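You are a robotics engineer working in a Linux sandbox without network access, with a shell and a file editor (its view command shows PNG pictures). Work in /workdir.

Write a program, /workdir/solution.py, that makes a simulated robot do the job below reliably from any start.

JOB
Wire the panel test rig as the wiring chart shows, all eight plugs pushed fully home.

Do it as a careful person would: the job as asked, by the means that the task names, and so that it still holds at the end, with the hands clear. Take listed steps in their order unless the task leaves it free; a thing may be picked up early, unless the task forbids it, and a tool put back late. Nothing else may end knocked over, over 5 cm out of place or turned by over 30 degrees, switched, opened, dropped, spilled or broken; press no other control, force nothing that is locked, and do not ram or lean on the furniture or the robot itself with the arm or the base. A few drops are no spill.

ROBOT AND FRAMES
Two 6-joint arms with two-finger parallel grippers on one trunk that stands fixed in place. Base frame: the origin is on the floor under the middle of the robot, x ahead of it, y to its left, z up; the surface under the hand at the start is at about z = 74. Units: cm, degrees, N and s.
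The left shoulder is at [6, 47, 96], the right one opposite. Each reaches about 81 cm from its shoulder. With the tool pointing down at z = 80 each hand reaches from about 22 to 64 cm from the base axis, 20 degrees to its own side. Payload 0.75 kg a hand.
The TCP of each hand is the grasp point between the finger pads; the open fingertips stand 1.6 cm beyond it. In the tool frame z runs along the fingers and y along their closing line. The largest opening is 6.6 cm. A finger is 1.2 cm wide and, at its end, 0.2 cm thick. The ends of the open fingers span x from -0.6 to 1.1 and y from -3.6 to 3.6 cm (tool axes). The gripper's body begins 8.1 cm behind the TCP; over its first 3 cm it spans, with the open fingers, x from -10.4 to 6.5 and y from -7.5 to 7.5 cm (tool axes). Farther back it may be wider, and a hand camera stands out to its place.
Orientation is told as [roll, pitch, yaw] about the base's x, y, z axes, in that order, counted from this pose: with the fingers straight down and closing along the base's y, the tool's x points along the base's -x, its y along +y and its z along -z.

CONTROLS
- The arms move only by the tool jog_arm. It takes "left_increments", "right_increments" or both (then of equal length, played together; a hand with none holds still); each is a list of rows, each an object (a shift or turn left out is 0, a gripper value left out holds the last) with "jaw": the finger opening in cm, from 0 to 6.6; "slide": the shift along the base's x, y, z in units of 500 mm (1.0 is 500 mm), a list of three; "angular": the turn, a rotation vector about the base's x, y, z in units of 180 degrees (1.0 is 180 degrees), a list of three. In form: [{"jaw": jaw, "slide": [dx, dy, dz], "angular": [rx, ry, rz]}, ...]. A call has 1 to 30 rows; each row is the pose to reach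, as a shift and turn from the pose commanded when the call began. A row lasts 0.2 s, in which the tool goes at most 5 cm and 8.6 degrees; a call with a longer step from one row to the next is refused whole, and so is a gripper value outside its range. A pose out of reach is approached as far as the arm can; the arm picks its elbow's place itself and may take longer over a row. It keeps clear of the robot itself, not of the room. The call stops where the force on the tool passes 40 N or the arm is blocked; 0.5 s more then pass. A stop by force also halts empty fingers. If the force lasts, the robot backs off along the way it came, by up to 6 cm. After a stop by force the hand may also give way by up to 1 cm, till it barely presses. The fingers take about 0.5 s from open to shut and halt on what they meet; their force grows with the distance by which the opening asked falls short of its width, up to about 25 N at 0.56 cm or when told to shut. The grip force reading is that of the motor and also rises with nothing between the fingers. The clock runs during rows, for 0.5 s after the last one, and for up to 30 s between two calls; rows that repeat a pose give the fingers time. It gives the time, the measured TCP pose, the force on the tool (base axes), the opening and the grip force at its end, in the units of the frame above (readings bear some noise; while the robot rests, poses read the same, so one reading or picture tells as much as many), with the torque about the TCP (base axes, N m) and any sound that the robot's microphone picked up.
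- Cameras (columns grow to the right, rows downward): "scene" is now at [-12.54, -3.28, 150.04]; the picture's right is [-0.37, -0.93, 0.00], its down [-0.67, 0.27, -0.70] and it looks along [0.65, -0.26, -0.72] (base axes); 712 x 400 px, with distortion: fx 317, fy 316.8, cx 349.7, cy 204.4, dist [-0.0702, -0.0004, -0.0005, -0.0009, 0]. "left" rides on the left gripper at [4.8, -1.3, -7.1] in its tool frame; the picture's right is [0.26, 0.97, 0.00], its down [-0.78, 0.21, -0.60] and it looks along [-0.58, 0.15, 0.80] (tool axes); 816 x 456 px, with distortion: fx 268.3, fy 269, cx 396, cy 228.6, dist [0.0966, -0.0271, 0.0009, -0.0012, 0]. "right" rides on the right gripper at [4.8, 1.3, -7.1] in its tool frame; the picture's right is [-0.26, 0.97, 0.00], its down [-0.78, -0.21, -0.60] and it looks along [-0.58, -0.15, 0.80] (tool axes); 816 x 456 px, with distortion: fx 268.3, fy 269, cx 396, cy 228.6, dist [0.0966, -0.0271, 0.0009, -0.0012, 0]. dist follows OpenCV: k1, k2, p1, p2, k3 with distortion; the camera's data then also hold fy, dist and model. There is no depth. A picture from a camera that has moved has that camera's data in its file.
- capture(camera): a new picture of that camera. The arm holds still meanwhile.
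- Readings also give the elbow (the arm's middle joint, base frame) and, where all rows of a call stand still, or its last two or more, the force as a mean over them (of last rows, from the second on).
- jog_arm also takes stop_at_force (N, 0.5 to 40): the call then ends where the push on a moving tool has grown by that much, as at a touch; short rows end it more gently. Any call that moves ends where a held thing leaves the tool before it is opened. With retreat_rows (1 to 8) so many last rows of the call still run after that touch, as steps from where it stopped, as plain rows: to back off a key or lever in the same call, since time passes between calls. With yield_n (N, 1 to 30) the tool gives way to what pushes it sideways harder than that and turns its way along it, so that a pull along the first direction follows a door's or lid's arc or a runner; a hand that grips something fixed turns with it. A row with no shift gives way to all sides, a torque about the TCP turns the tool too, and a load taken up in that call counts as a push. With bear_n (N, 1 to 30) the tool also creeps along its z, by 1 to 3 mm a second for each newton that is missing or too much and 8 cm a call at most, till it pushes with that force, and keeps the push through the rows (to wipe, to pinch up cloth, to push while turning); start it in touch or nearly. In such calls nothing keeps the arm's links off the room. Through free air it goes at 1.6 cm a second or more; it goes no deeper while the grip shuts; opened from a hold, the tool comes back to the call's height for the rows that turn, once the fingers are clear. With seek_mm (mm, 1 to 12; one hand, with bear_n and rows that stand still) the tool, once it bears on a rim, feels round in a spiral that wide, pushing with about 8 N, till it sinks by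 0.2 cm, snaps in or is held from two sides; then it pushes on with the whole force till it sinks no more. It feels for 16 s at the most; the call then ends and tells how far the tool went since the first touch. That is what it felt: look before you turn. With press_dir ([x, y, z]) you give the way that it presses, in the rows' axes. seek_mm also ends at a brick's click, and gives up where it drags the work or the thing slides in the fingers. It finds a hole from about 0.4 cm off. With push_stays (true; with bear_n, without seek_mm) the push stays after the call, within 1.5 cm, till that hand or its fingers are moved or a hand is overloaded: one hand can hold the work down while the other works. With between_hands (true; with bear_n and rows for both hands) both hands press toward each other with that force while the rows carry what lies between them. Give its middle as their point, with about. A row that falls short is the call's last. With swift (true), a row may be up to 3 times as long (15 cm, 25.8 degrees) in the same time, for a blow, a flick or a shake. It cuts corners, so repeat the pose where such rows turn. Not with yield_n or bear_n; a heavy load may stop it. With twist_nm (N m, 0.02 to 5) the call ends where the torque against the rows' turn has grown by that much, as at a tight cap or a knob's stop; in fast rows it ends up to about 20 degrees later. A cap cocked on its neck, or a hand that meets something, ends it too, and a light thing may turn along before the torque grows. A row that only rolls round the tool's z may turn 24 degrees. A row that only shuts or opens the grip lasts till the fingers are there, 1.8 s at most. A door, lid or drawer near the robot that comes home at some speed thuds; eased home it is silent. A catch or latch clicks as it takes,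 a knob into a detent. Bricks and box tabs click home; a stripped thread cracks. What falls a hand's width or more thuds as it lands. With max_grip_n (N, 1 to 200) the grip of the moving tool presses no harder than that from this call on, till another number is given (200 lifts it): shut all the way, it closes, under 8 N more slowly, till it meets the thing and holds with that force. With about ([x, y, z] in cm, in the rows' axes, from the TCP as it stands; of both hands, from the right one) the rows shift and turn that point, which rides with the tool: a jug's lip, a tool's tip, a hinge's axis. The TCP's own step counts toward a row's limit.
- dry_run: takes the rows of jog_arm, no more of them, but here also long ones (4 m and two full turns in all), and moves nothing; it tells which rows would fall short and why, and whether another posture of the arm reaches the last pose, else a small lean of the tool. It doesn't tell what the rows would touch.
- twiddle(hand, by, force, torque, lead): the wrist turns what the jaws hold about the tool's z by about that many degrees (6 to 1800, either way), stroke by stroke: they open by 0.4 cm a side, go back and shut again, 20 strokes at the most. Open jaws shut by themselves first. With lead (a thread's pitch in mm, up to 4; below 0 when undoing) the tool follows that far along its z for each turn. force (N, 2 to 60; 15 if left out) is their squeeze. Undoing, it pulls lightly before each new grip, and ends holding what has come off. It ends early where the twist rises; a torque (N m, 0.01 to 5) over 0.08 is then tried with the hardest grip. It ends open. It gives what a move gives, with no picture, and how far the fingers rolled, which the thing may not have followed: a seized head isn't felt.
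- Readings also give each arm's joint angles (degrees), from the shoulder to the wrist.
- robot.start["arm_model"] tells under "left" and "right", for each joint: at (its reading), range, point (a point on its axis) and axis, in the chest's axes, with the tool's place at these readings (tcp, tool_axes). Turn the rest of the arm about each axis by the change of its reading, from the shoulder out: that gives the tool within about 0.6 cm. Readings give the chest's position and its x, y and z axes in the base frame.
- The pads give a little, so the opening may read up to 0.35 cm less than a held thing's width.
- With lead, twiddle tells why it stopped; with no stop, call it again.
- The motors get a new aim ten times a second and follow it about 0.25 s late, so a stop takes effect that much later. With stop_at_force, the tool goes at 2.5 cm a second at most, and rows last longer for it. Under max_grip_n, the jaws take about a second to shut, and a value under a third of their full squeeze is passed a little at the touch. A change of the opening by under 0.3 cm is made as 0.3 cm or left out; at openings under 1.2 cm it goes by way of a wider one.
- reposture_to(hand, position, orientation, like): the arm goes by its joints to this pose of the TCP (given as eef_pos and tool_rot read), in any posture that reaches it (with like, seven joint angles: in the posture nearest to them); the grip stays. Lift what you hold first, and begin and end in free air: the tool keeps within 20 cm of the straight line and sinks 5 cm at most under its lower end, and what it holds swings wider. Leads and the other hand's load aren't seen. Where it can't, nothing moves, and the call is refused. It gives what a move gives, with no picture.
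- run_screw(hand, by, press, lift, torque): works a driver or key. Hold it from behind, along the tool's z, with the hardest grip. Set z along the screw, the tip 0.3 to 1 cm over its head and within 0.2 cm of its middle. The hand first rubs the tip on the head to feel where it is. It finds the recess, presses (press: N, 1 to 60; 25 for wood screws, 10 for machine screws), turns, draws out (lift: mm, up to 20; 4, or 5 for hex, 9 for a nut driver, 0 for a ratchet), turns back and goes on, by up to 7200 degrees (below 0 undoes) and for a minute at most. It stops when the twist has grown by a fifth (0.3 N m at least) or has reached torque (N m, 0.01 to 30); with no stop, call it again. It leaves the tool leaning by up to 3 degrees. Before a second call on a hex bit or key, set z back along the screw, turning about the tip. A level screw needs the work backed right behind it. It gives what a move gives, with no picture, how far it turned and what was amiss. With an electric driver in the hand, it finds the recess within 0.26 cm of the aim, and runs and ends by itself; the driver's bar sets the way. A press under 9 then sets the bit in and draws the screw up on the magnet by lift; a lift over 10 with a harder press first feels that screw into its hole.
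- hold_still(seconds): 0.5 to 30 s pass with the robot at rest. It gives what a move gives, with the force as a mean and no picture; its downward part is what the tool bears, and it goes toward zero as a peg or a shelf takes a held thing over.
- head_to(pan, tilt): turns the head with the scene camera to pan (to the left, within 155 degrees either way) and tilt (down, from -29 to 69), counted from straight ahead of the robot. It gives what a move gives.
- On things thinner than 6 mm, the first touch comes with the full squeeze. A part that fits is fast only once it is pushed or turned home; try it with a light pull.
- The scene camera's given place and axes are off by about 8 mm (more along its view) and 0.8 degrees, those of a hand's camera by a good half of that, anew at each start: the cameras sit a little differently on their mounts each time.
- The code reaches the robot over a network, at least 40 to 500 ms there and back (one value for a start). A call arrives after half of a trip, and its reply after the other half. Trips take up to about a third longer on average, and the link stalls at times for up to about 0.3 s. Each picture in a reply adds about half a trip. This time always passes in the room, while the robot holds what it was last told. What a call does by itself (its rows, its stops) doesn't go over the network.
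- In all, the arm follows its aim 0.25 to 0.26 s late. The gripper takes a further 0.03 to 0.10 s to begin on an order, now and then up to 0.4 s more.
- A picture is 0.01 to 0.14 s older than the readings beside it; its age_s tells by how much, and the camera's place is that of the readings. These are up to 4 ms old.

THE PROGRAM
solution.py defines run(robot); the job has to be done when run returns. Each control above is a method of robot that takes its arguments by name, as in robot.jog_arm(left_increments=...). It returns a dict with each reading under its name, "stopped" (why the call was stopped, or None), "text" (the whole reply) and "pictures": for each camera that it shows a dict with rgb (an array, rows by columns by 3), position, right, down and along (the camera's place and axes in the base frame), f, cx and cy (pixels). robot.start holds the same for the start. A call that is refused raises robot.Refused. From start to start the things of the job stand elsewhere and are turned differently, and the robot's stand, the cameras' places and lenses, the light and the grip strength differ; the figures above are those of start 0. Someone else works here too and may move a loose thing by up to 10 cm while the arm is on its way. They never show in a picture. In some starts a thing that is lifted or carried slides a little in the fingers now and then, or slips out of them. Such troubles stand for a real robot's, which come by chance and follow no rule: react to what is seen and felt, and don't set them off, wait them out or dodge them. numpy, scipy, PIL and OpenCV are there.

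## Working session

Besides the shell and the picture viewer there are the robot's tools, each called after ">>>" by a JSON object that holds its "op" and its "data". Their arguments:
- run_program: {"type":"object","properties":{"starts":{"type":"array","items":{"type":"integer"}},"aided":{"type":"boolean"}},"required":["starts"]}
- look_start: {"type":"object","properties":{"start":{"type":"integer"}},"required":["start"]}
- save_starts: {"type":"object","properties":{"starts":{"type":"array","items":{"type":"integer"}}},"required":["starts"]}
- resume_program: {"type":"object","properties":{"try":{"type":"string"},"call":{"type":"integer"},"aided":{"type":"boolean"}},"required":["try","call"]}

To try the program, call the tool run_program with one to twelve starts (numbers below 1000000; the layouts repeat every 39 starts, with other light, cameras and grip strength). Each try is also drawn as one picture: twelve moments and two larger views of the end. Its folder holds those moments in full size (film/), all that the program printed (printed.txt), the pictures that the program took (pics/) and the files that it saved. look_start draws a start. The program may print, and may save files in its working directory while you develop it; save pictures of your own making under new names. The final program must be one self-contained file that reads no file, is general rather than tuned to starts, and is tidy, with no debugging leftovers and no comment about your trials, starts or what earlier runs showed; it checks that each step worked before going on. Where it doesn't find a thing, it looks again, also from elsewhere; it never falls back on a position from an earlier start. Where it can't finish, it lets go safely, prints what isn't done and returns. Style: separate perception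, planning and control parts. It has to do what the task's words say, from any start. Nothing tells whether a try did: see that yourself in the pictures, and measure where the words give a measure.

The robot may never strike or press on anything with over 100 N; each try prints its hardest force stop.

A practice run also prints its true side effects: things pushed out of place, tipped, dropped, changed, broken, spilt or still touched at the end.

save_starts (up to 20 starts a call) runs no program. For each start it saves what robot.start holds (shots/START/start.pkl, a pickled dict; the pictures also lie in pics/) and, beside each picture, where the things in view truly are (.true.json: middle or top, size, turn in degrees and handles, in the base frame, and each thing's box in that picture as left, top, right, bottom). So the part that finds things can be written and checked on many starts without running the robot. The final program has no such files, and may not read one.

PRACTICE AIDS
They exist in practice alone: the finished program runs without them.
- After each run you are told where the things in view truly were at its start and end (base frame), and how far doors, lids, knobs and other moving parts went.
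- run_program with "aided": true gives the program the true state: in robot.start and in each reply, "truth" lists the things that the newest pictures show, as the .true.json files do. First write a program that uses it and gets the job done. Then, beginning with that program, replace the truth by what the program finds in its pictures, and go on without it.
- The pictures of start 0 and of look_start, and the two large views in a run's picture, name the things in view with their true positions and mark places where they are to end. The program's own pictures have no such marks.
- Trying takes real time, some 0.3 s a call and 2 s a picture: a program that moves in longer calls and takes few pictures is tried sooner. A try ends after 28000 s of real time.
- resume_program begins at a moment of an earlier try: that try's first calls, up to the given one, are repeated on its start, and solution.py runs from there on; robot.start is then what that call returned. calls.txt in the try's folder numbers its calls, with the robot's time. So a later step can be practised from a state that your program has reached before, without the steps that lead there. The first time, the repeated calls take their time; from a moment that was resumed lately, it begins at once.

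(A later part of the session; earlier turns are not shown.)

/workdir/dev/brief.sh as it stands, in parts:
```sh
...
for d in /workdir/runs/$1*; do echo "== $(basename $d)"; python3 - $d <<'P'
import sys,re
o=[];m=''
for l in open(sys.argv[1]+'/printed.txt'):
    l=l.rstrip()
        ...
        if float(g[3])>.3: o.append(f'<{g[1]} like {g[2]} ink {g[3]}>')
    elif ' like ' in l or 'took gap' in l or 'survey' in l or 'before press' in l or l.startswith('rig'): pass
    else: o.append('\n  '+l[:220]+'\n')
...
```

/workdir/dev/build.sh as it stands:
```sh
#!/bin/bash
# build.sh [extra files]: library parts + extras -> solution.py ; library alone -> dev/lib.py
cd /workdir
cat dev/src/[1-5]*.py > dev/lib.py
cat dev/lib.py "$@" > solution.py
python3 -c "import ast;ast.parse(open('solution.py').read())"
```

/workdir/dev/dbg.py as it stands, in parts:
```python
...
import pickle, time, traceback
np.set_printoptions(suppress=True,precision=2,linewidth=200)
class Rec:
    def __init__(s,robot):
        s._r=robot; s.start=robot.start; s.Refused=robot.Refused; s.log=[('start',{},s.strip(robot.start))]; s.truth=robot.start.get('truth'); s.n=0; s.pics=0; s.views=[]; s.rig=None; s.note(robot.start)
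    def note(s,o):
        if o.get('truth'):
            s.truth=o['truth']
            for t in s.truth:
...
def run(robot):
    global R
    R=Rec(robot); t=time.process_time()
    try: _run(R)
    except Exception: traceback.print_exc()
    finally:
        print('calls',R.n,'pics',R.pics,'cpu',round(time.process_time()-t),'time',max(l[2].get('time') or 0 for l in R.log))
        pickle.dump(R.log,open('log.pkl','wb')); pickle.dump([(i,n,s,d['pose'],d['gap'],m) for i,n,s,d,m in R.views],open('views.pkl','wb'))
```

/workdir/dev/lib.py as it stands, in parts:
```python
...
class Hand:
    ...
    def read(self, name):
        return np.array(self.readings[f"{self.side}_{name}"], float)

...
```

View /workdir/runs/021_start53/film.png

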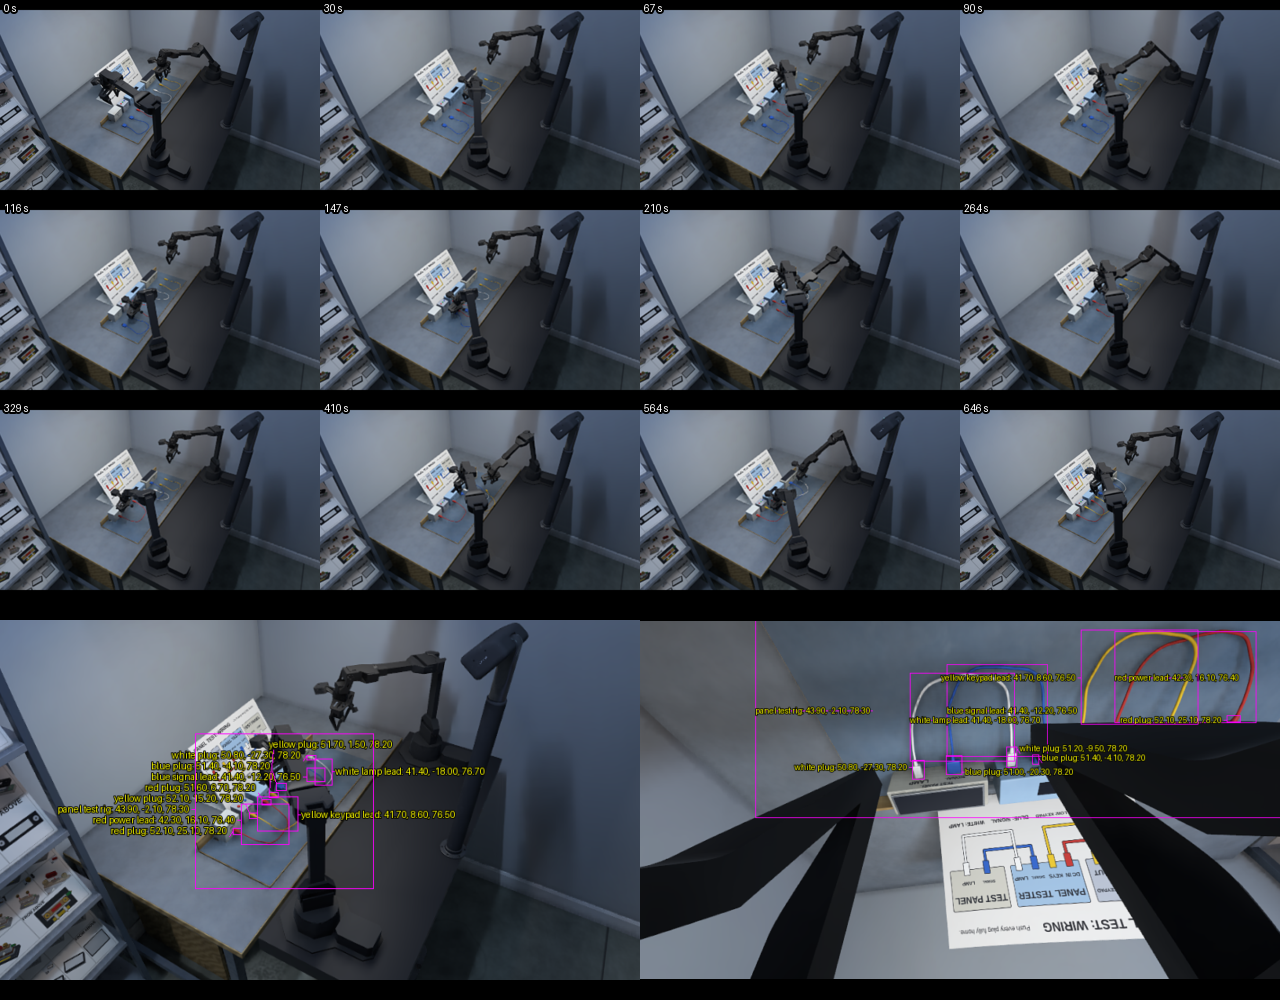

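```bash
cd /workdir && cat dev/src/30_view.py dev/src/32_plugs.py dev/src/34_board.py
```

```text
# ======================================================================================
# Perception
# ======================================================================================

class View:
    """A picture from a hand camera, with its lens and the opening of the fingers in it."""

    ray_grids = {}

    def __init__(self, picture, gap):
        self.rgb = np.asarray(picture["rgb"], np.float32)
        self.grey = self.rgb.mean(2)
        self.focal = np.array([picture["f"], picture.get("fy", picture["f"])], float)
        self.centre = np.array([picture["cx"], picture["cy"]], float)
        self.lens = np.array(picture.get("dist", [0] * 5), float)
        self.gap = gap
        self.pose = None                                   # the camera in the rig's frame
        self.located = False                               # whether the box fronts bear that pose out
        self.clear = np.ones(self.grey.shape, np.float32)  # 0 where a finger is in the way

    def project(self, camera, points):
        """The pixels of points for a camera posed in their frame; far outside if not in view."""
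        local = (np.asarray(points) - camera[:3, 3]) @ camera[:3, :3]
        depth = np.maximum(local[..., 2], 1e-3)
        x, y = local[..., 0] / depth, local[..., 1] / depth
        k1, k2, p1, p2, k3 = self.lens
        square = np.minimum(x * x + y * y, 4.0)
        radial = 1 + square * (k1 + square * (k2 + square * k3))
        pixels = np.stack([x * radial + 2 * p1 * x * y + p2 * (square + 2 * x * x),
                           y * radial + 2 * p2 * x * y + p1 * (square + 2 * y * y)], -1) * self.focal + self.centre
        pixels[(local[..., 2] < 0.5) | (square > 3.2)] = -1e4
        return pixels

    def rays(self):
        """For each pixel, x and y of its ray at depth 1."""
        key = (*self.focal, *self.centre, *self.lens)
        if key not in View.ray_grids:
            matrix = np.array([[self.focal[0], 0, self.centre[0]], [0, self.focal[1], self.centre[1]], [0, 0, 1]])
            pixels = np.mgrid[:self.grey.shape[0], :self.grey.shape[1]][::-1].reshape(2, -1).T
            rays = cv2.undistortPointsIter(pixels[:, None].astype(float), matrix, self.lens, None, None, (3, 12, 1e-9))
            View.ray_grids[key] = rays.reshape(*self.grey.shape, 2).astype(np.float32)
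        return View.ray_grids[key]

    def covered(self, camera, solids):
        """Which pixels the convex hulls of these point clouds cover."""
        scale, half = 280, 560
        canvas = np.zeros((2 * half, 2 * half), np.float32)
        for points in solids:
            local = carried(inverse(camera), points)
            flat = np.clip(local[:, :2] / np.maximum(local[:, 2:], 0.15), -50, 50) * scale + half
            if local[:, 2].max() > 0.5:
                cv2.fillConvexPoly(canvas, cv2.convexHull(np.round(flat * 8).astype(np.int32)), 1.0, shift=3)
        return sampled(canvas, self.rays() * scale + half) > 0.5

    def mask_fingers(self, mount):
        self.clear = (~self.covered(mount, both_fingers(np.r_[WEDGE, KNUCKLE], self.gap))).astype(np.float32)

    def channel(self, colour):
        """The picture in the mix of colours in which a plug is brighter than the board."""
        return blurred(self.rgb @ np.float32(KINDS[colour].mix), 0.7)

    def tones(self):
        """Brightness and warmth of colour, alike in light and in shadow."""
        return np.log(blurred(self.rgb, 0.9) + 10) @ np.float32([[15, 70], [15, 0], [15, -70]])


def find_edges(image, pixels, normals, reach):
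    """How far along each normal the image falls (with several channels: changes) most steeply, and by how much."""
    steps = np.arange(-reach - 1, reach + 1.01, 0.5)
    profile = sampled(image, pixels[:, None] + steps[None, :, None] * normals[:, None], float("nan"))
    fall, steps = profile[:, :-2] - profile[:, 2:], steps[1:-1]
    if fall.ndim == 3:
        fall = np.linalg.norm(fall, axis=2)
    outside = np.isnan(fall).any(1)
    fall = np.nan_to_num(fall)
    best = (fall * np.exp(-0.5 * (steps / reach) ** 2))[:, 1:-1].argmax(1) + 1
    before, peak, after = (fall[np.arange(len(fall)), best + k] for k in (-1, 0, 1))
    between = np.clip(0.5 * (before - after) / np.minimum(before - 2 * peak + after, -1e-6), -1, 1)
    return steps[best] + 0.5 * between, np.where(outside, 0, np.maximum(peak, 0))


def normals_of(tangents):
    return np.c_[tangents[:, 1], -tangents[:, 0]] / (np.linalg.norm(tangents, axis=1, keepdims=True) + 1e-12)


def normal_slopes(project, normals):
    """How far points move along their normals for each unit of a pose step."""
    still = project(np.zeros(6))
    return np.stack([((project(step) - still) * normals).sum(1) / 1e-4 for step in np.eye(6) * 1e-4], 1)


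# ---- The camera on its hand, from the edges of the fingers ---------------------------

def finger_edges(gap, share):
    """Points on the fingers' edges, from the tip up to a share of their length, and their directions."""
    points, directions, middles = [], [], []
    for corners in both_fingers(WEDGE, gap):
        for first, second, begin, end, count in ((0, 3, 0.02, 0.85 * share, 40), (0, 1, 0.15, 0.85, 10),
                                                 (2, 5, 0.03, 0.7 * share, 40)):
            edge = corners[second] - corners[first]
            points.append(corners[first] + np.linspace(begin, end, count)[:, None] * edge)
            directions.append(np.tile(edge, (count, 1)))
            middles.append(np.tile(corners[[0, 1, 3, 5]].mean(0), (count, 1)))
    return [np.concatenate(part) for part in (points, directions, middles)]


def fit_mount(views, side):
    """The camera in the frame of the fingers, and the share of their edges that agree with it."""
    drawn = mount = nominal_mount(side)
    images = [-np.log(blurred(view.grey, 0.9) + 25) for view in views]
    prior = np.linalg.inv(spread(0.45, 0.4))
    for reach, share in ((24, 0.45), (16, 0.6), (10, 0.8), (6, 1), (4, 1), (3, 1), (2, 1)):
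        found = []
        for view, image in zip(views, images):
            points, directions, middles = finger_edges(view.gap, share)
            pixels = view.project(mount, points)
            normals = normals_of(view.project(mount, points + 0.01 * directions) - pixels)
            inward = view.project(mount, points + 0.05 * (middles - points)) - pixels
            normals *= -np.sign((normals * inward).sum(1))[:, None]
            slopes = normal_slopes(lambda step: view.project(nudged(mount, step), points), normals)
            found.append((slopes, *find_edges(image, pixels, normals, reach)))
        slopes, misses, strengths = (np.concatenate(part) for part in zip(*found))
        step = np.zeros(6)
        for width in np.geomspace(reach, max(reach / 5, 0.5), 6):
            weights = np.clip(strengths / 0.2, 0, 1) ** 2 / (1 + ((misses - slopes @ step) / width) ** 2) ** 2
            weights /= 5 * max(width, 1) ** 2
            step = np.linalg.solve(slopes.T @ (slopes * weights[:, None]) + prior,
                                   slopes.T @ (weights * misses) + prior @ offset(drawn, mount))
        mount = nudged(mount, step)
    return mount, np.mean((np.abs(misses - slopes @ step) < 1) & (strengths > 0.05))


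# ---- The camera in the rig's frame, from the print and the sockets -------------------

class Fronts:
    """A drawing of the box fronts, and ways to match a picture with it."""

    LEFT, TOP, CELL, SIZE = 32.0, 8.0, 0.01, (640, 6240)
    Level = namedtuple("Level", "cell ink points near")

    def __init__(self):
        drawing = np.zeros(self.SIZE, np.uint8)
        for outlines in itertools.chain(self.letters(), self.sockets()):
            cells = [np.round((([self.LEFT, self.TOP] - line) / self.CELL - 0.5) * 8) for line in outlines]
            cv2.fillPoly(drawing, [line.astype(np.int32) for line in cells], 255, shift=3)
        self.levels = {}
        for factor in (4, 8, 16):
            cell = self.CELL * factor
            ink = cv2.resize(drawing, None, fx=1 / factor, fy=1 / factor, interpolation=cv2.INTER_AREA)
            ink = ink.astype(np.float32) / 255
            rows, columns = np.indices(ink.shape) + 0.5
            points = np.stack([0 * rows, self.LEFT - columns * cell, self.TOP - rows * cell], -1)
            near = cv2.dilate((ink > 0.1).astype(np.float32), disc(0.6 / cell))
            self.levels[factor] = self.Level(cell, ink, points, near)

    @staticmethod
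    def letters():
        for text, middle, foot, height in LABELS:
            pens = np.cumsum([0] + [FONT[c][0] + KERNING.get(text[i:i + 2], 0) for i, c in enumerate(text)])
            for letter, pen in zip(text, pens - pens[-1] / 2):
                outlines = [np.array([point.split(",") for point in line.split()], float) for line in FONT[letter][1:]]
                yield [[middle, foot] + (line + [pen, 0]) * [-1, 1] * height / 50 for line in outlines]

    @staticmethod
    def sockets():
        angles = np.linspace(0, 2 * np.pi, 24, endpoint=False)
        circle, square = np.c_[np.cos(angles), np.sin(angles)], np.array([[1, 1], [1, -1], [-1, -1], [-1, 1]])
        for colour, ends in CHART.items():
            for _, y in ends:
                yield [[y, SOCKET_HEIGHT] + (circle if KINDS[colour].round else square) * SOCKET_SIZES[colour] / 2]

    @staticmethod
    def darkness(view, hidden):
        """How much darker each pixel is than its surroundings, and where that can be trusted."""
        paper = cv2.morphologyEx(blurred(view.grey, 1.0), cv2.MORPH_CLOSE, disc(35))
        usable = cv2.erode(view.clear * ~hidden, disc(7), borderValue=0)
        return np.clip(1 - view.grey / np.maximum(paper, 1), 0, 1), usable

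    def search(self, view, dark, guess, doubt):
        """The few camera poses, within the doubt about a guess, under which the picture looks most like the drawing."""
        level, wide = self.levels[16], np.minimum(2.5 * np.sqrt(np.diag(doubt)), [0.11, 0.11, 0.11, 13, 18, 5])
        if wide[3:].max() < 0.7:
            return [guess]
        depths, rolls, yaws = (step * np.arange(-(count := int(wide[axis] / step + 0.3)), count + 1)
                               for axis, step in ((3, 1.0), (0, 0.05), (2, 0.1)))
        pad = ((wide[:3:-1] + 0.5) / level.cell).astype(int)
        rows, columns = np.indices(np.array(level.ink.shape) + 2 * pad) - pad[:, None, None] + 0.5
        points = np.stack([0 * rows, self.LEFT - columns * level.cell, self.TOP - rows * level.cell], -1)
        pattern = (blurred(level.ink, 0.8) - blurred(level.ink, 4)).astype(np.float32)
        found = []
        for depth, roll, yaw in itertools.product(depths, rolls, yaws):
            camera = nudged(guess, np.array([roll, 0, yaw, depth, 0, 0]))
            pixels = view.project(camera, points)
            usable = sampled(dark[1], pixels)
            seen = sampled(dark[0], pixels) * usable
            seen = (blurred(seen, 0.8) - blurred(seen, 4)) * usable
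            energy = cv2.matchTemplate(seen ** 2, level.near, cv2.TM_CCORR)
            scores = cv2.matchTemplate(seen, pattern, cv2.TM_CCORR) / np.sqrt(np.maximum(energy, 0) + 2)
            down, right = (np.array(np.unravel_index(scores.argmax(), scores.shape)) - pad) * level.cell
            found.append((scores.max(), shifted(camera, [0, right, down])))
        return [camera for _, camera in sorted(found, key=lambda entry: -entry[0])[:4]]

    @staticmethod
    def as_seen(view, dark, camera, ink, points, near, cell):
        """The drawing, blurred as much as fits the picture best."""
        pixels = view.project(camera, points)
        chosen = (sampled(dark[1], pixels) > 0.99) & (near > 0)
        if chosen.sum() < 20:
            return ink
        seen, rays = sampled(dark[0], pixels)[chosen], points[chosen] - camera[:3, 3]
        grain = np.median(rays @ camera[:3, 2]) / view.focal[0] / cell
        slant = min(np.median(np.linalg.norm(rays, axis=1) / np.linalg.norm(rays[:, :2], axis=1)), 3)
        options = [cv2.GaussianBlur(ink, (0, 0), sigmaX=max(size * grain, 0.5), sigmaY=max(size * grain * slant, 0.5))
                   for size in (0.45, 0.7, 1.0, 1.4)]
        return max(options, key=lambda option: option[chosen] @ seen / (np.linalg.norm(option[chosen]) + 1e-6))

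    def align(self, view, dark, camera, expected, doubt, rough=False):
        """Refines a camera pose; gives it with its covariance, the likeness and the ink seen (cm2)."""
        prior = np.linalg.inv(doubt)
        for factor, blur in ((16, 0.5), (16, 0.3)) * rough + ((16, 0.2), (8, 0.1), (4, 0.04)):
            whole = self.levels[factor]
            shown = np.flatnonzero((sampled(dark[1], view.project(camera, whole.points[::3, ::3])) > 0).any(0))
            if not len(shown):
                return camera, doubt, 0.0, 0.0
            part = np.s_[:, max(3 * shown[0] - 12, 0):3 * shown[-1] + 15]
            cell, points, near = whole.cell, whole.points[part], whole.near[part]
            ink = self.as_seen(view, dark, camera, whole.ink[part], points, near, cell)
            slope_z, slope_y = np.gradient(-ink / cell)
            for _ in range(4):
                pixels = view.project(camera, points)
                usable = (sampled(dark[1], pixels) > 0.99) * near
                chosen, seen = usable > 0, sampled(dark[0], pixels)
                if (ink * usable).sum() * cell ** 2 < 0.1:
                    return camera, doubt, 0.0, 0.0
                real, drawn, along_y, along_z = (blurred(image * usable, blur / cell)[chosen]
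                                                 for image in (seen, ink, slope_y, slope_z))
                misses = real / max(real @ drawn / (drawn @ drawn), 0.3) - drawn
                rays = points[chosen] - camera[:3, 3]
                pulls = np.c_[-(along_y * rays[:, 1] + along_z * rays[:, 2]) / rays[:, 0], along_y, along_z]
                slopes = np.c_[np.cross(rays, pulls), pulls]
                local = np.zeros(usable.shape, np.float32)
                local[chosen] = misses ** 2
                local = (blurred(local, 0.25 / cell) / np.maximum(blurred(usable, 0.25 / cell), 1e-3))[chosen]
                noise = max(np.median(local), 1e-4)
                density = view.focal.prod() * np.abs(rays[:, 0]) / np.maximum(rays @ camera[:3, 2], 1) ** 3
                weights = np.minimum(density, blur ** -2) * cell ** 2 / (30 * noise) / (1 + (local / (4 * noise)) ** 2)
                covariance = np.linalg.inv(slopes.T @ (slopes * weights[:, None]) + prior)
                camera = nudged(camera, covariance @ (slopes.T @ (weights * misses) + prior @ offset(expected, camera)))
        return camera, covariance, np.corrcoef(real, drawn)[0, 1], (ink * usable).sum() * cell ** 2

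    def match(self, view, expected, doubt, solids):
        """Gives what align gives for the best camera pose, and whether that pose can be relied on."""
        dark = self.darkness(view, view.covered(expected, solids))
        guesses = self.search(view, dark, expected, doubt)
        searched = len(guesses) > 1
        fit = max((self.align(view, dark, guess, expected, doubt, searched) for guess in guesses),
                  key=lambda fit: fit[2])
        if searched:
            fit = self.align(view, self.darkness(view, view.covered(fit[0], solids)), fit[0], expected, doubt)
        likeness, ink = fit[2:]
        if searched:
            return *fit, (likeness > 0.87 and ink > 3) or (likeness > 0.96 and ink > 1.5)
        return *fit, likeness > 0.8 and ink > 0.3


# ---- Plugs ---------------------------------------------------------------------------

LYING_DOUBT = spread([1, 1, 10], [0.5, 0.5, 0.01])
HELD_DOUBT = spread([0.5, 8, 0.3], [0.4, 0.01, 0.3])
SEATED_DOUBT = spread([5, 1, 1], [0.2, 0.02, 0.02])
DROOPING_DOUBT = spread(4, [0.4, 0.1, 0.12])


def between_fingers(pose):
    """A plug's pose in the tool frame once the fingers have centred it and squared it up."""
    lean = np.arctan2(-pose[2, 0], pose[0, 0])
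    side = np.sign(pose[1, 1])
    return frame(turn([0, lean, 0]) @ np.diag([1, side, side]), pose[:3, 3] * [1, 0, 1])


def plug_outline(view, camera, parts):
    """Points on the silhouette of a plug's parts for a camera in its frame, with their pixels and normals."""
    hulls = []
    for cloud in parts:
        local = carried(inverse(camera), cloud)
        flat = (local[:, :2] / np.maximum(local[:, 2:], 0.5) * view.focal).astype(np.float32)
        order = cv2.convexHull(flat, returnPoints=False).ravel()
        hulls.append((cloud[order], flat[order]))
    points, directions = [], []
    for corners, flat in hulls:
        both = np.c_[corners, flat][np.r_[:len(flat), 0]]
        way = np.r_[0, np.cumsum(np.linalg.norm(np.diff(both[:, 3:], axis=0), axis=1))]
        marks = np.linspace(0, way[-1], int(np.clip(way[-1] / 1.5, 12, 200)), endpoint=False)
        behind, here, ahead = (np.stack([np.interp((marks + lead) % way[-1], way, column) for column in both.T], 1)
                               for lead in (-0.7, 0, 0.7))
        keep = here[:, 0] > 0.08 - BODY_LENGTH - SLEEVE_LENGTH
        for other in (other for _, other in hulls if other is not flat):
            keep &= [cv2.pointPolygonTest(other, (float(u), float(v)), True) < -1.5 for u, v in here[:, 3:]]
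        points.append(here[keep, :3])
        directions.append((ahead - behind)[keep, :3])
    points, directions = np.concatenate(points), np.concatenate(directions)
    pixels = view.project(camera, points)
    return points, pixels, normals_of(view.project(camera, points + 0.1 * directions) - pixels)


def fit_plug(view, image, camera, parts, guess, doubt, reaches=(8, 5, 3, 2, 2)):
    """Fits a plug's pose to the silhouette of its parts in an image made from the view.

    Camera and guess share a frame; doubt is the covariance of the guess in the plug's own axes,
    about the middle of its body.  Gives the pose and the share of the outline that agrees.
    """
    prior, clear = np.linalg.inv(doubt), cv2.erode(view.clear, disc(3), borderValue=0)

    def plug(step):
        return guess @ MIDDLE @ nudged(np.eye(4), step) @ inverse(MIDDLE)

    state = np.zeros(6)
    for reach in reaches:
        points, pixels, normals = plug_outline(view, inverse(plug(state)) @ camera, parts)
        shown = sampled(clear, pixels[None])[0] > 0.99 if len(points) else np.zeros(0, bool)
        if shown.sum() < 12:
            return guess, 0.0
        points, pixels, normals = points[shown], pixels[shown], normals[shown]
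        misses, strengths = find_edges(image, pixels, normals, reach)
        slopes = normal_slopes(lambda step: view.project(camera, carried(plug(state + step), points)), normals)
        trust = np.clip(strengths / max(0.5 * np.median(strengths), 2.0), 0, 1) ** 2
        step = np.zeros(6)
        for width in np.geomspace(reach, max(reach / 3, 0.7), 4):
            weights = trust / (1 + ((misses - slopes @ step) / width) ** 2) ** 2 / (3 * width ** 2)
            step = np.linalg.solve(slopes.T @ (slopes * weights[:, None]) + prior,
                                   slopes.T @ (weights * misses) - prior @ state)
        state += step
    return plug(state), np.mean((np.abs(misses - slopes @ step) < 1.2) & (strengths > 1.5))


def visible_parts(colour):
    """The parts of a loose plug that stand out from their surroundings."""
    return PARTS[colour][:3 if KINDS[colour].pale else 2]


def fit_held(view, mount, colour, expected):
    """How a plug sits between the fingers, where it may have slid or swung."""
    pale = KINDS[colour].pale
    fit = partial(fit_plug, view, view.tones() if pale else view.channel(colour), mount, visible_parts(colour))
    fits = [fit(expected @ MIDDLE @ posed((x, 0, z), pitch=pitch) @ inverse(MIDDLE), HELD_DOUBT)
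            for x, z, pitch in itertools.product((0, -0.5, 0.5), (0, -0.4, 0.4), (0, -12, 12))]
    best, _ = max(fits, key=lambda found: found[1] - 0.12 * apart(found[0], expected))
    slid, still = fit(best, HELD_DOUBT, (3, 3, 2, 2, 2)), fit(expected, HELD_DOUBT / 25, (4, 3, 2, 2))
    return still if pale and still[1] > slid[1] - 0.08 else slid  # a pale outline is too faint to trust on its own


def fit_plugged(view, colour, seat):
    """How a plug sits in its socket: home and straight, or standing out and drooping."""
    image = view.tones() if KINDS[colour].pale else view.channel(colour)
    fit = partial(fit_plug, view, image, view.pose, PARTS[colour][:2])
    home = fit(seat, SEATED_DOUBT)
    out = max((fit(shifted(seat, [-gap, 0, 0]), DROOPING_DOUBT) for gap in (0.4, 0.8)), key=lambda found: found[1])
    return home if home[1] > out[1] - 0.1 else out


# ---- The leads on the board ----------------------------------------------------------

Sighting = namedtuple("Sighting", "colour pose quality")


class BoardMap:
    """A picture redrawn from straight above, as the share of each cell that each lead's colour fills."""

    CELL, CORNER, SIZE = 0.1, np.array([-32.0, -46.0, 0.5]), (320, 920)
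    POINTS = CORNER + CELL * np.stack([*np.indices(SIZE), np.zeros(SIZE)], -1)

    def __init__(self, view, plugs=()):
        self.view = view
        usable = cv2.erode(view.clear * ~view.covered(view.pose, solids_of(plugs)), disc(7), borderValue=0)
        pixels = view.project(view.pose, self.POINTS)
        self.framed, top = sampled(usable, pixels) > 0.99, sampled(blurred(view.rgb, 0.6), pixels)
        usual = np.median(top[self.framed], 0) if self.framed.any() else np.ones(3)
        self.shown = self.framed & (top.max(2) > 0.3 * usual.max())
        top[~self.shown] = usual
        ground = cv2.medianBlur(top.astype(np.uint8), 71).astype(np.float32)
        red, green, blue = np.log((top + 10) / (ground + 10)).transpose(2, 0, 1)
        shares = {"red": red - green - 0.3 * np.maximum(green - blue, 0),
                  "yellow": green - blue - 0.2 * np.maximum(red - green, 0),
                  "blue": (blue - red) / 0.7,
                  "white": np.expm1(np.minimum(red, 1.5 * blue + 0.1))}
        self.shares = {colour: np.maximum(share, 0) * self.shown for colour, share in shares.items()}

    def stencil(self, colour, spot, yaw, half):
        """The cells that a plug with its middle at a spot fills, with the first piece of its cable."""
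        pose = lying(colour, *spot[:2], yaw) @ inverse(MIDDLE)
        body, sleeve, tip = PARTS[colour]
        cable = np.array(list(itertools.product((-2.2, 0), (-0.1, 0.1), (-0.1, 0)))) - [BODY_LENGTH + SLEEVE_LENGTH, 0, 0]
        eye, canvas = self.view.pose[:3, 3], np.zeros((2 * half + 1,) * 2, np.float32)
        for cloud, value in ((tip, 0.5 * KINDS[colour].pale), (body[::5], 1), (sleeve[::4], 1), (cable, 2)):
            rays = carried(pose, cloud) - eye
            cells = (eye + rays * (spot[2] - eye[2]) / rays[:, 2:] - spot)[:, 1::-1] / self.CELL + half
            cv2.fillConvexPoly(canvas, cv2.convexHull(np.round(cells * 8).astype(np.int32)), value, shift=3)
        return canvas

    def plug_near(self, colour, spot):
        """The plug that best explains the colour about a spot, if one does and it is in full view."""
        half, slack = 52, 12
        row, column = np.clip(np.round((spot - self.CORNER)[:2] / self.CELL), 0, np.array(self.SIZE) - 1).astype(int)
        spot, size = self.POINTS[row, column], 2 * (half + slack) + 1
        share, shown, framed = (np.pad(layer, half + slack)[row:row + size, column:column + size].astype(np.float32)
                                for layer in (self.shares[colour], self.shown, self.framed))
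        level = max(blurred(share, 2.5)[half:-half, half:-half].max(), 0.3)
        evidence = (np.minimum(share / level, 1) - 0.35) * shown
        matches = []
        for yaw in range(0, 360, 12):
            stencil = self.stencil(colour, spot, yaw, half)
            scores = cv2.matchTemplate(evidence.astype(np.float32), stencil, cv2.TM_CCORR)
            down, right = np.unravel_index(scores.argmax(), scores.shape)
            in_view = framed[down:, right:][:len(stencil), :len(stencil)][stencil > 0].mean()
            matches.append((scores.max(), *(spot[:2] + (np.array([down, right]) - slack) * self.CELL), yaw, in_view))
        score, x, y, yaw, in_view = max(matches)
        pose, quality = fit_plug(self.view, self.view.channel(colour), self.view.pose, visible_parts(colour),
                                 lying(colour, x, y, yaw) @ inverse(MIDDLE), LYING_DOUBT, (5, 3, 2, 2))
        if score > 0 and quality > 0.5 and in_view > 0.85:
            return Sighting(colour, pose, quality)

    def plugs(self, colour):
        """The plugs of one colour that lie in view."""
        kernel = disc(12).astype(np.float32)
        fullness = cv2.filter2D(self.shares[colour], -1, kernel / kernel.sum())
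        found = []
        for _ in range(5):
            if fullness.max() < 0.5:
                break
            spot = self.POINTS[np.unravel_index(fullness.argmax(), fullness.shape)]
            fullness[np.linalg.norm(self.POINTS - spot, axis=2) < 1.2] = 0
            plug = self.plug_near(colour, spot)
            if plug:
                found.append(plug)
                local = np.abs(carried(inverse(plug.pose @ MIDDLE), self.POINTS))
                fullness[(local[..., 0] < 2.8) & (local[..., 1] < KINDS[colour].width / 2 + 0.7)] = 0
        return found


class Survey:
    """What several pictures of the board show together: the loose plugs, and the cells that each lead covers."""

    def __init__(self):
        self.sightings = []
        self.covers = {colour: np.zeros(BoardMap.SIZE, bool) for colour in KINDS}
        self.shown = np.zeros(BoardMap.SIZE, bool)

    def add(self, board):
        self.shown |= board.shown
        for colour in KINDS:
            self.covers[colour] |= board.shares[colour] > 0.35
            self.sightings += board.plugs(colour)

    def loose(self, colour, count=2):
        """The poses of the so many most certain plugs of a colour, from left to right."""
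        poses = []
        for plug in sorted(self.sightings, key=lambda plug: -plug.quality):
            if plug.colour == colour and all(apart(plug.pose @ MIDDLE, pose @ MIDDLE) > 1.2 for pose in poses):
                poses.append(plug.pose)
        return sorted(poses[:count], key=lambda pose: -pose[1, 3])
```

```bash
cd /workdir && cat dev/src/40_arm.py dev/src/45_plan.py
```

```text
# ---- The arms, and how they differ from their readings -------------------------------

class Arm:
    """The kinematics of one arm, in the base frame."""

    def __init__(self, start, side):
        model = start["arm_model"][side]
        chest = frame(np.array(start["chest axes"], float).T, start["chest position"])
        self.used = [i for i, axis in enumerate(model["axis"]) if np.any(axis)]
        axes = np.array(model["axis"])[self.used] @ chest[:3, :3].T
        self.axes = axes / np.linalg.norm(axes, axis=1, keepdims=True)
        self.points = carried(chest, np.array(model["point"])[self.used])
        self.zero = np.radians(model["at"])[self.used]
        self.limits = np.radians(model["range"])[self.used]
        self.tool = chest @ nudged(frame(Rotation.from_matrix(np.array(model["tool_axes"]).T).as_matrix(),
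                                         model["tcp"]), np.zeros(6))

    def chain(self, joints):
        """The tool's pose and the joints' axes and points at these joint angles."""
        pose, axes, points = np.eye(4), [], []
        for axis, point, angle in zip(self.axes, self.points, joints - self.zero):
            axes.append(pose[:3, :3] @ axis)
            points.append(carried(pose, point))
            pose = pose @ hinge(axis, point, angle)
        return pose @ self.tool, np.array(axes), np.array(points)

    def solve(self, tool, joints=None):
        """Joint angles for a tool pose, and the degrees left to the nearest limit (negative: out of reach)."""
        joints = self.zero.copy() if joints is None else joints.copy()
        scale = np.r_[[20.0] * 3, [1.0] * 3]
        for _ in range(40):
            pose, axes, points = self.chain(joints)
            miss = offset(tool, pose) * scale
            if np.abs(miss).max() < 0.01:
                return joints, np.degrees(min((joints - self.limits[:, 0]).min(), (self.limits[:, 1] - joints).min()))
            slopes = np.c_[axes, np.cross(axes, pose[:3, 3] - points)].T * scale[:, None]
            step = np.linalg.solve(slopes.T @ slopes + 0.5 * np.eye(len(joints)), slopes.T @ miss)
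            joints += step / max(1.0, np.abs(step).max() / 0.3)
        return joints, -90.0


class Calibration:
    """A Kalman filter for where the rig stands and for each arm's joint offsets, sag and camera seat."""

    RIG = slice(0, 6)
    ARM = {"left": slice(6, 24), "right": slice(24, 42)}
    ARM_DOUBT = np.r_[np.radians([1.5, 1.5, 1.5, 3, 3, 3]), np.radians([0.1, 1, 1.5, 1.5, 1.5, 0.1]),
                      np.radians([0.3] * 3), [0.15] * 3]
    DRIFT = np.r_[np.radians([0.03, 0.03, 0.03, 0.1, 0.1, 0.1]), np.zeros(12)]
    VIEW_DOUBT = spread(0.08, 0.03)

    def __init__(self, arms, rig):
        self.arms, self.mounts = arms, {side: nominal_mount(side) for side in SIDES}
        self.start_over(rig)

    def start_over(self, rig):
        """Forgets all but that the rig stands somewhere about this pose."""
        self.origin, self.state = rig, np.zeros(42)
        self.covariance = np.diag(np.r_[0.003, 0.003, 0, 0, 0, 0.5, self.ARM_DOUBT, self.ARM_DOUBT] ** 2)
        self.doubt_rig(10)

    def doubt_rig(self, distance):
        """Allows for the rig having slid by about so many cm."""
        self.covariance[self.RIG, self.RIG] += spread([0, 0, min(1.5 * distance, 5)], [distance, distance, 0])

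    @property
    def rig(self):
        return nudged(self.origin, self.state[self.RIG])

    def camera(self, side, tool, joints, state=None):
        """The camera in the rig's frame when the arm reads this tool pose and these joint angles."""
        state = self.state if state is None else state
        offsets, sag, seat = state[self.ARM[side]].reshape(3, 6)
        _, axes, points = self.arms[side].chain(joints)
        levers = np.cross(axes, carried(tool, [0, 0, -9]) - points)[:, 2] / 50
        pose = inverse(nudged(self.origin, state[self.RIG]))
        for axis, point, angle in zip(axes, points, offsets + sag * levers):
            pose = pose @ hinge(axis, point, angle)
        return pose @ tool @ nudged(self.mounts[side], seat)

    def fingers(self, side, tool, joints):
        """The true tool frame in the rig's frame for these readings."""
        return self.camera(side, tool, joints) @ inverse(self.mounts[side])

    def reading_for(self, side, fingers, joints=None):
        """The tool pose to read when the fingers are truly there, and the degrees left to a joint limit."""
        tool = self.rig @ fingers
        for _ in range(3):
            joints, margin = self.arms[side].solve(tool, joints)
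            tool = tool @ inverse(self.fingers(side, tool, joints)) @ fingers
            if margin == -90:
                joints = None
        return tool, margin

    def expect(self, side, tool, joints, state=None):
        """The camera's expected pose, its slopes by the state, and its covariance."""
        state = self.state if state is None else state
        camera = self.camera(side, tool, joints, state)
        slopes = np.zeros((6, len(state)))
        for i in np.r_[self.RIG, self.ARM[side]]:
            slopes[:, i] = offset(self.camera(side, tool, joints, state + 1e-5 * np.eye(len(state))[i]), camera) / 1e-5
        return camera, slopes, slopes @ self.covariance @ slopes.T + self.VIEW_DOUBT

    def age(self, side, distance):
        """Allows for the play that an arm picks up as it moves."""
        part = self.ARM[side]
        self.covariance[part, part] += np.diag(self.DRIFT ** 2) * min(distance / 5, 2.0)

    def learn(self, side, tool, joints, camera, covariance):
        """Takes in a camera pose that was fitted to a picture with the expectation as its prior."""
        state = self.state
        for _ in range(3):
            expected, slopes, doubt = self.expect(side, tool, joints, state)
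            if state is self.state:
                first_doubt = doubt
            gain = self.covariance @ slopes.T @ np.linalg.inv(doubt)
            state = self.state + gain @ (offset(camera, expected) + slopes @ (state - self.state))
        information = np.linalg.inv(covariance) - np.linalg.inv(first_doubt)
        covariance = np.linalg.inv(information + np.linalg.inv(doubt))
        self.state, self.covariance = state, self.covariance - gain @ (doubt - covariance) @ gain.T


# ======================================================================================
# Planning
# ======================================================================================

# One plug taken by one hand to a goal: into the socket at that end of its lead, or (end None) onto the board.
Move = namedtuple("Move", "colour side lean plug goal end")

# One hand with one lean of its tool: what it costs to take and to leave the left and the right plug.
Way = namedtuple("Way", "side lean fixed take leave goals")


def swung(yaw):
    """Turns a plug about the middle of its body."""
    return MIDDLE @ posed(yaw=yaw) @ inverse(MIDDLE)


def grip_pose(lean):
    """The tool in a plug's frame: from above, leaning back by so many degrees, the fingertips below the axis."""
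    tool = posed(pitch=-lean) @ FINGERS_DOWN
    return shifted(tool, np.array([-1.7, 0, -0.3]) - carried(tool, FINGERTIP))


def hover_pose(lean):
    """The tool in a plug's frame for a close look at it."""
    return shifted(grip_pose(lean), [-3, 0, 8.5])


def work_order(survey):
    """The stages of the job: a colour and the ends to plug in.

    Plugs that lie before their sockets go first.  After them comes, each time, the lead
    that is laid over the least of what still has to travel.
    """
    ways = {(colour, end): (plug[1, 3], abs(plug[1, 3] - CHART[colour][end][1]))
            for colour in CHART for end, plug in enumerate(survey.loose(colour))}
    stages = [(colour, (end,)) for (colour, end), (_, way) in ways.items() if way < 8]
    ways = {key: entry for key, entry in ways.items() if entry[1] >= 8}
    left = list(CHART)

    def buried(colour):
        (_, high), (_, low) = CHART[colour]
        return sum(way for (other, _), (y, way) in ways.items() if other != colour and other in left and low < y < high)

    while left:
        left.remove(colour := min(left, key=buried))
        stages.append((colour, (0, 1)))
    return stages


class Planner:
    """Finds the cheapest chain of moves that takes a lead to its sockets, and gives the first of them.

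    A lead that has far to go is walked there, one plug at a time, by whichever hand can reach it.
    """

    LEANS = {20: 0.0, 30: 0.2, 0: 0.3}      # of the tool, with their costs
    ROLLS = {0: 0.0, 15: 0.1, 30: 0.3}      # of a round plug in its socket
    EASY_REACH, FULL_REACH = 54.0, 58.6     # from the shoulder to the wrist
    EASY_SPAN, FULL_SPAN = 21.0, 27.0       # between the two plugs of a lead
    SITES = np.array(list(itertools.product(np.arange(-6.4, -17, -2.5), np.arange(-36, 36.1))))  # for a plug's middle
    YAWS = np.arange(-75, 76, 15)

    def __init__(self, calibration):
        self.calibration = calibration
        self.failures = Counter()
        self.visits = {(colour, end): np.zeros(len(self.SITES)) for colour in CHART for end in (0, 1)}

    def avoid(self, move):
        """Makes a way of holding a plug that has failed less attractive."""
        self.failures[move.colour, move.side, move.lean] += 1

    def effort(self, side, tools):
        """The cost of each true tool pose for one arm; infinite if out of reach or in the way of something."""
        def placed(poses, points):
            return np.einsum("nij,pj->npi", poses[:, :3, :3], points) + poses[:, None, :3, 3]

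        hand, at_base = placed(tools, HAND), self.calibration.rig @ tools
        blocked = ((hand[..., 0] > -0.6) & (hand[..., 2] < BOX_HEIGHT + 0.6)).any(1)
        blocked |= (placed(at_base, HAND_BACK)[..., 0] < PLATE_FRONT + 2.5).any(1)
        wrists = at_base[:, :3, 3] - WRIST * at_base[:, :3, 2]
        reach = np.linalg.norm(wrists - self.calibration.arms[side].points[1], axis=1)
        strain = np.maximum(reach - self.EASY_REACH, 0) / (self.FULL_REACH - self.EASY_REACH)
        return np.where((strain < 1) & ~blocked, 0.6 * strain ** 2, np.inf)

    def clutter(self, survey, width, colour=None):
        """The cost of each site on the board for a thing so wide, from the leads of other colours that lie there."""
        others = np.any([cover for other, cover in survey.covers.items() if other != colour], 0)
        layer = (others + 0.03 * ~survey.shown).astype(np.float32)
        area = cv2.boxFilter(layer, -1, (int(10 * width) + 34, 56), normalize=False) * BoardMap.CELL ** 2
        costs = 0.5 * area[tuple(np.round((self.SITES - BoardMap.CORNER[:2]) / BoardMap.CELL).astype(int).T)]
        for plug in survey.sightings:
            if plug.colour != colour:
                room = [5.5, (width + KINDS[plug.colour].width) / 2 + 1.6]
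                costs[(np.abs(self.SITES - (plug.pose @ MIDDLE)[:2, 3]) < room).all(1)] = np.inf
        return costs + 0.03 * np.abs(self.SITES[:, 0] + 8)

    def pairing(self, colour, places):
        """For each pair of places of the left and the right plug: its cost, and how the cable turns the two.

        They never change sides, since that would twist the cable and tip them over.
        """
        middles = (places @ MIDDLE)[:, :3, 3]
        chords = middles[:, None] - middles[None]
        span, room = np.linalg.norm(chords, axis=2), chords[..., 1] - KINDS[colour].width
        strain = np.maximum(span - self.EASY_SPAN, 0) / (self.FULL_SPAN - self.EASY_SPAN)
        costs = np.where((strain < 1) & (room > 2.2), 0.8 * strain ** 2 + 0.1 * np.maximum(4 - room, 0), np.inf)
        slant, opening = 0.5 * np.degrees(np.arctan2(-chords[..., 0], chords[..., 1])), 1.8 * (span - 9)
        return costs, np.clip([slant + opening, slant - opening], -60, 60)

    def way(self, colour, side, lean, places, yaws, clutter):
        """What it costs to take each plug from each pair of places, and to leave it at each place, with one hold."""
        grip, indices = grip_pose(lean), np.indices(yaws.shape[1:])
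        efforts = np.array([self.effort(side, places @ swung(yaw) @ grip) for yaw in self.YAWS])
        likely = 0.5 * efforts[1:-1] + 0.25 * (np.minimum(efforts[:-2], 3) + np.minimum(efforts[2:], 3))
        likely[:, :2] = np.inf
        fixed = 1 + self.LEANS[lean] + 0.15 * self.failures[colour, side, lean] ** 2
        take = fixed + likely[np.round((yaws - self.YAWS[1]) / 15).astype(int), indices]
        goals, leave = places.copy(), np.full((2, len(places)), np.inf)
        for end in (0, 1):
            leave[end, 4:] = efforts[len(self.YAWS) // 2, 4:] + clutter + 0.15 * self.visits[colour, end] ** 2
            for roll, extra in self.ROLLS.items():
                goal = places[end] @ posed(roll=-roll * SIDES[side])
                effort = self.effort(side, (goal @ grip)[None])[0] + extra
                if effort < leave[end, end] and (KINDS[colour].round or not roll):
                    goals[end], leave[end, end] = goal, effort
        return Way(side, lean, fixed, take, leave, goals)

    def feasible(self, move):
        """Whether the arm's joints allow the poses of a move."""
        grip = grip_pose(move.lean)
        return self.effort(move.side, (move.goal @ grip)[None])[0] < np.inf and all(
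            self.calibration.reading_for(move.side, plug @ tool)[1] > 3
            for plug in (move.plug, move.goal) for tool in (grip, hover_pose(move.lean)))

    def foothold(self, side, socket, survey):
        """The pose in which a hand can press the board down, clear of the leads and of the hand at a socket."""
        away = SIDES[side] * (self.SITES[:, 1] - socket[1, 3])
        tools = np.array([posed((x, y, 0), pitch=-10) @ FINGERS_DOWN @ frame(place=-FINGERTIP) for x, y in self.SITES])
        costs = self.effort(side, tools) + 3 * self.clutter(survey, 1.0) + 0.02 * away
        costs[(away < 21) | (self.SITES[:, 0] > -8)] = np.inf
        return tools[costs.argmin()] if costs.min() < np.inf else None

    def next_move(self, colour, plugs, ends, survey):
        """Plugs are the poses of the left and right plug, None if it is home; ends are those to plug in."""
        sockets = [seated(y) for _, y in CHART[colour]]
        places = np.array(sockets + [lying(colour, *((sockets[0] if plug is None else plug) @ MIDDLE)[:2, 3])
                                     for plug in plugs] + [lying(colour, x, y) for x, y in self.SITES])
        places[2:] = places[2:] @ inverse(MIDDLE)
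        (pairing, yaws), clutter = self.pairing(colour, places), self.clutter(survey, KINDS[colour].width, colour)
        ways = [self.way(colour, side, lean, places, yaws, clutter) for side in SIDES for lean in self.LEANS]

        done = np.ones(pairing.shape, bool)
        for end in ends:
            done &= np.expand_dims(np.arange(len(places)) == end, 1 - end)
        remaining = np.where(done, 0.0, np.inf)
        for _ in range(9):
            after = remaining + pairing
            for way in ways:
                remaining = np.minimum(remaining, way.take[0] + (way.leave[0][:, None] + after).min(0)[None])
                remaining = np.minimum(remaining, way.take[1] + (way.leave[1][None] + after).min(1)[:, None])

        now = [end if plug is None else 2 + end for end, plug in enumerate(plugs)]
        after, options = remaining + pairing, []
        for way, end in itertools.product(ways, (end for end in (0, 1) if plugs[end] is not None)):
            pairs = np.s_[now[0], :] if end else np.s_[:, now[1]]
            costs = way.fixed + self.effort(way.side, (plugs[end] @ grip_pose(way.lean))[None]) + way.leave[end]
            costs += after[pairs]
            costs[4:][np.linalg.norm(self.SITES - (plugs[end] @ MIDDLE)[:2, 3], axis=1) < 2.5] = np.inf
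            options += [(costs[goal], way, end, goal, yaws[end][pairs][goal])
                        for goal in costs.argsort()[:3] if costs[goal] < np.inf]
        for _, way, end, goal, yaw in sorted(options, key=lambda option: option[0]):
            for share in (0,) if goal == end else (0.8, 0.4, 0):
                move = Move(colour, way.side, way.lean, plugs[end], way.goals[goal] @ swung(share * yaw),
                            end if goal == end else None)
                if self.feasible(move):
                    if move.end is None:
                        self.visits[colour, end] += np.linalg.norm(self.SITES - self.SITES[goal - 4], axis=1) < 2.6
                    return move
```

```bash
cd /workdir && python3 - <<'E'
s=open('dev/dbg.py').read()
s=s.replace("np.set_printoptions(suppress=True,precision=2,linewidth=200)\n","""np.set_printoptions(suppress=True,precision=2,linewidth=200)
import builtins
TRACE=open('trace.txt','w')
def print(*a,**k):
    builtins.print(*a,**k,file=TRACE,flush=True)
    if str(a[0]).startswith(('Setback','While','Not done','All eight','calls')): builtins.print(*a,**k)
""")
s=s.replace("except Exception: traceback.print_exc()","except Exception: traceback.print_exc(); print(traceback.format_exc())")
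open('dev/dbg.py','w').write(s)
s=open('dev/brief.sh').read()
s=s.replace("import sys,re\n","import sys,re,os\n").replace("open(sys.argv[1]+'/printed.txt')","open(sys.argv[1]+('/trace.txt' if os.path.exists(sys.argv[1]+'/trace.txt') else '/printed.txt'))")
s=s.replace("    elif ' like ' in l or","    elif 'unbrace' in l: pass\n    elif ' brace ' in l: o.append('{B}')\n    elif ' like ' in l or")
open('dev/brief.sh','w').write(s)
E
dev/build.sh dev/dbg.py; python3 -c "
done=[0,1,2,3,11,21,37,39,50,52,58,61,46,66,70,53,45]
print(sorted(set(range(39))-{d%39 for d in done}))"
```

```text
[4, 5, 8, 9, 10, 12, 15, 16, 17, 18, 20, 23, 24, 25, 26, 28, 29, 30, 32, 33, 34, 35, 36, 38]
```

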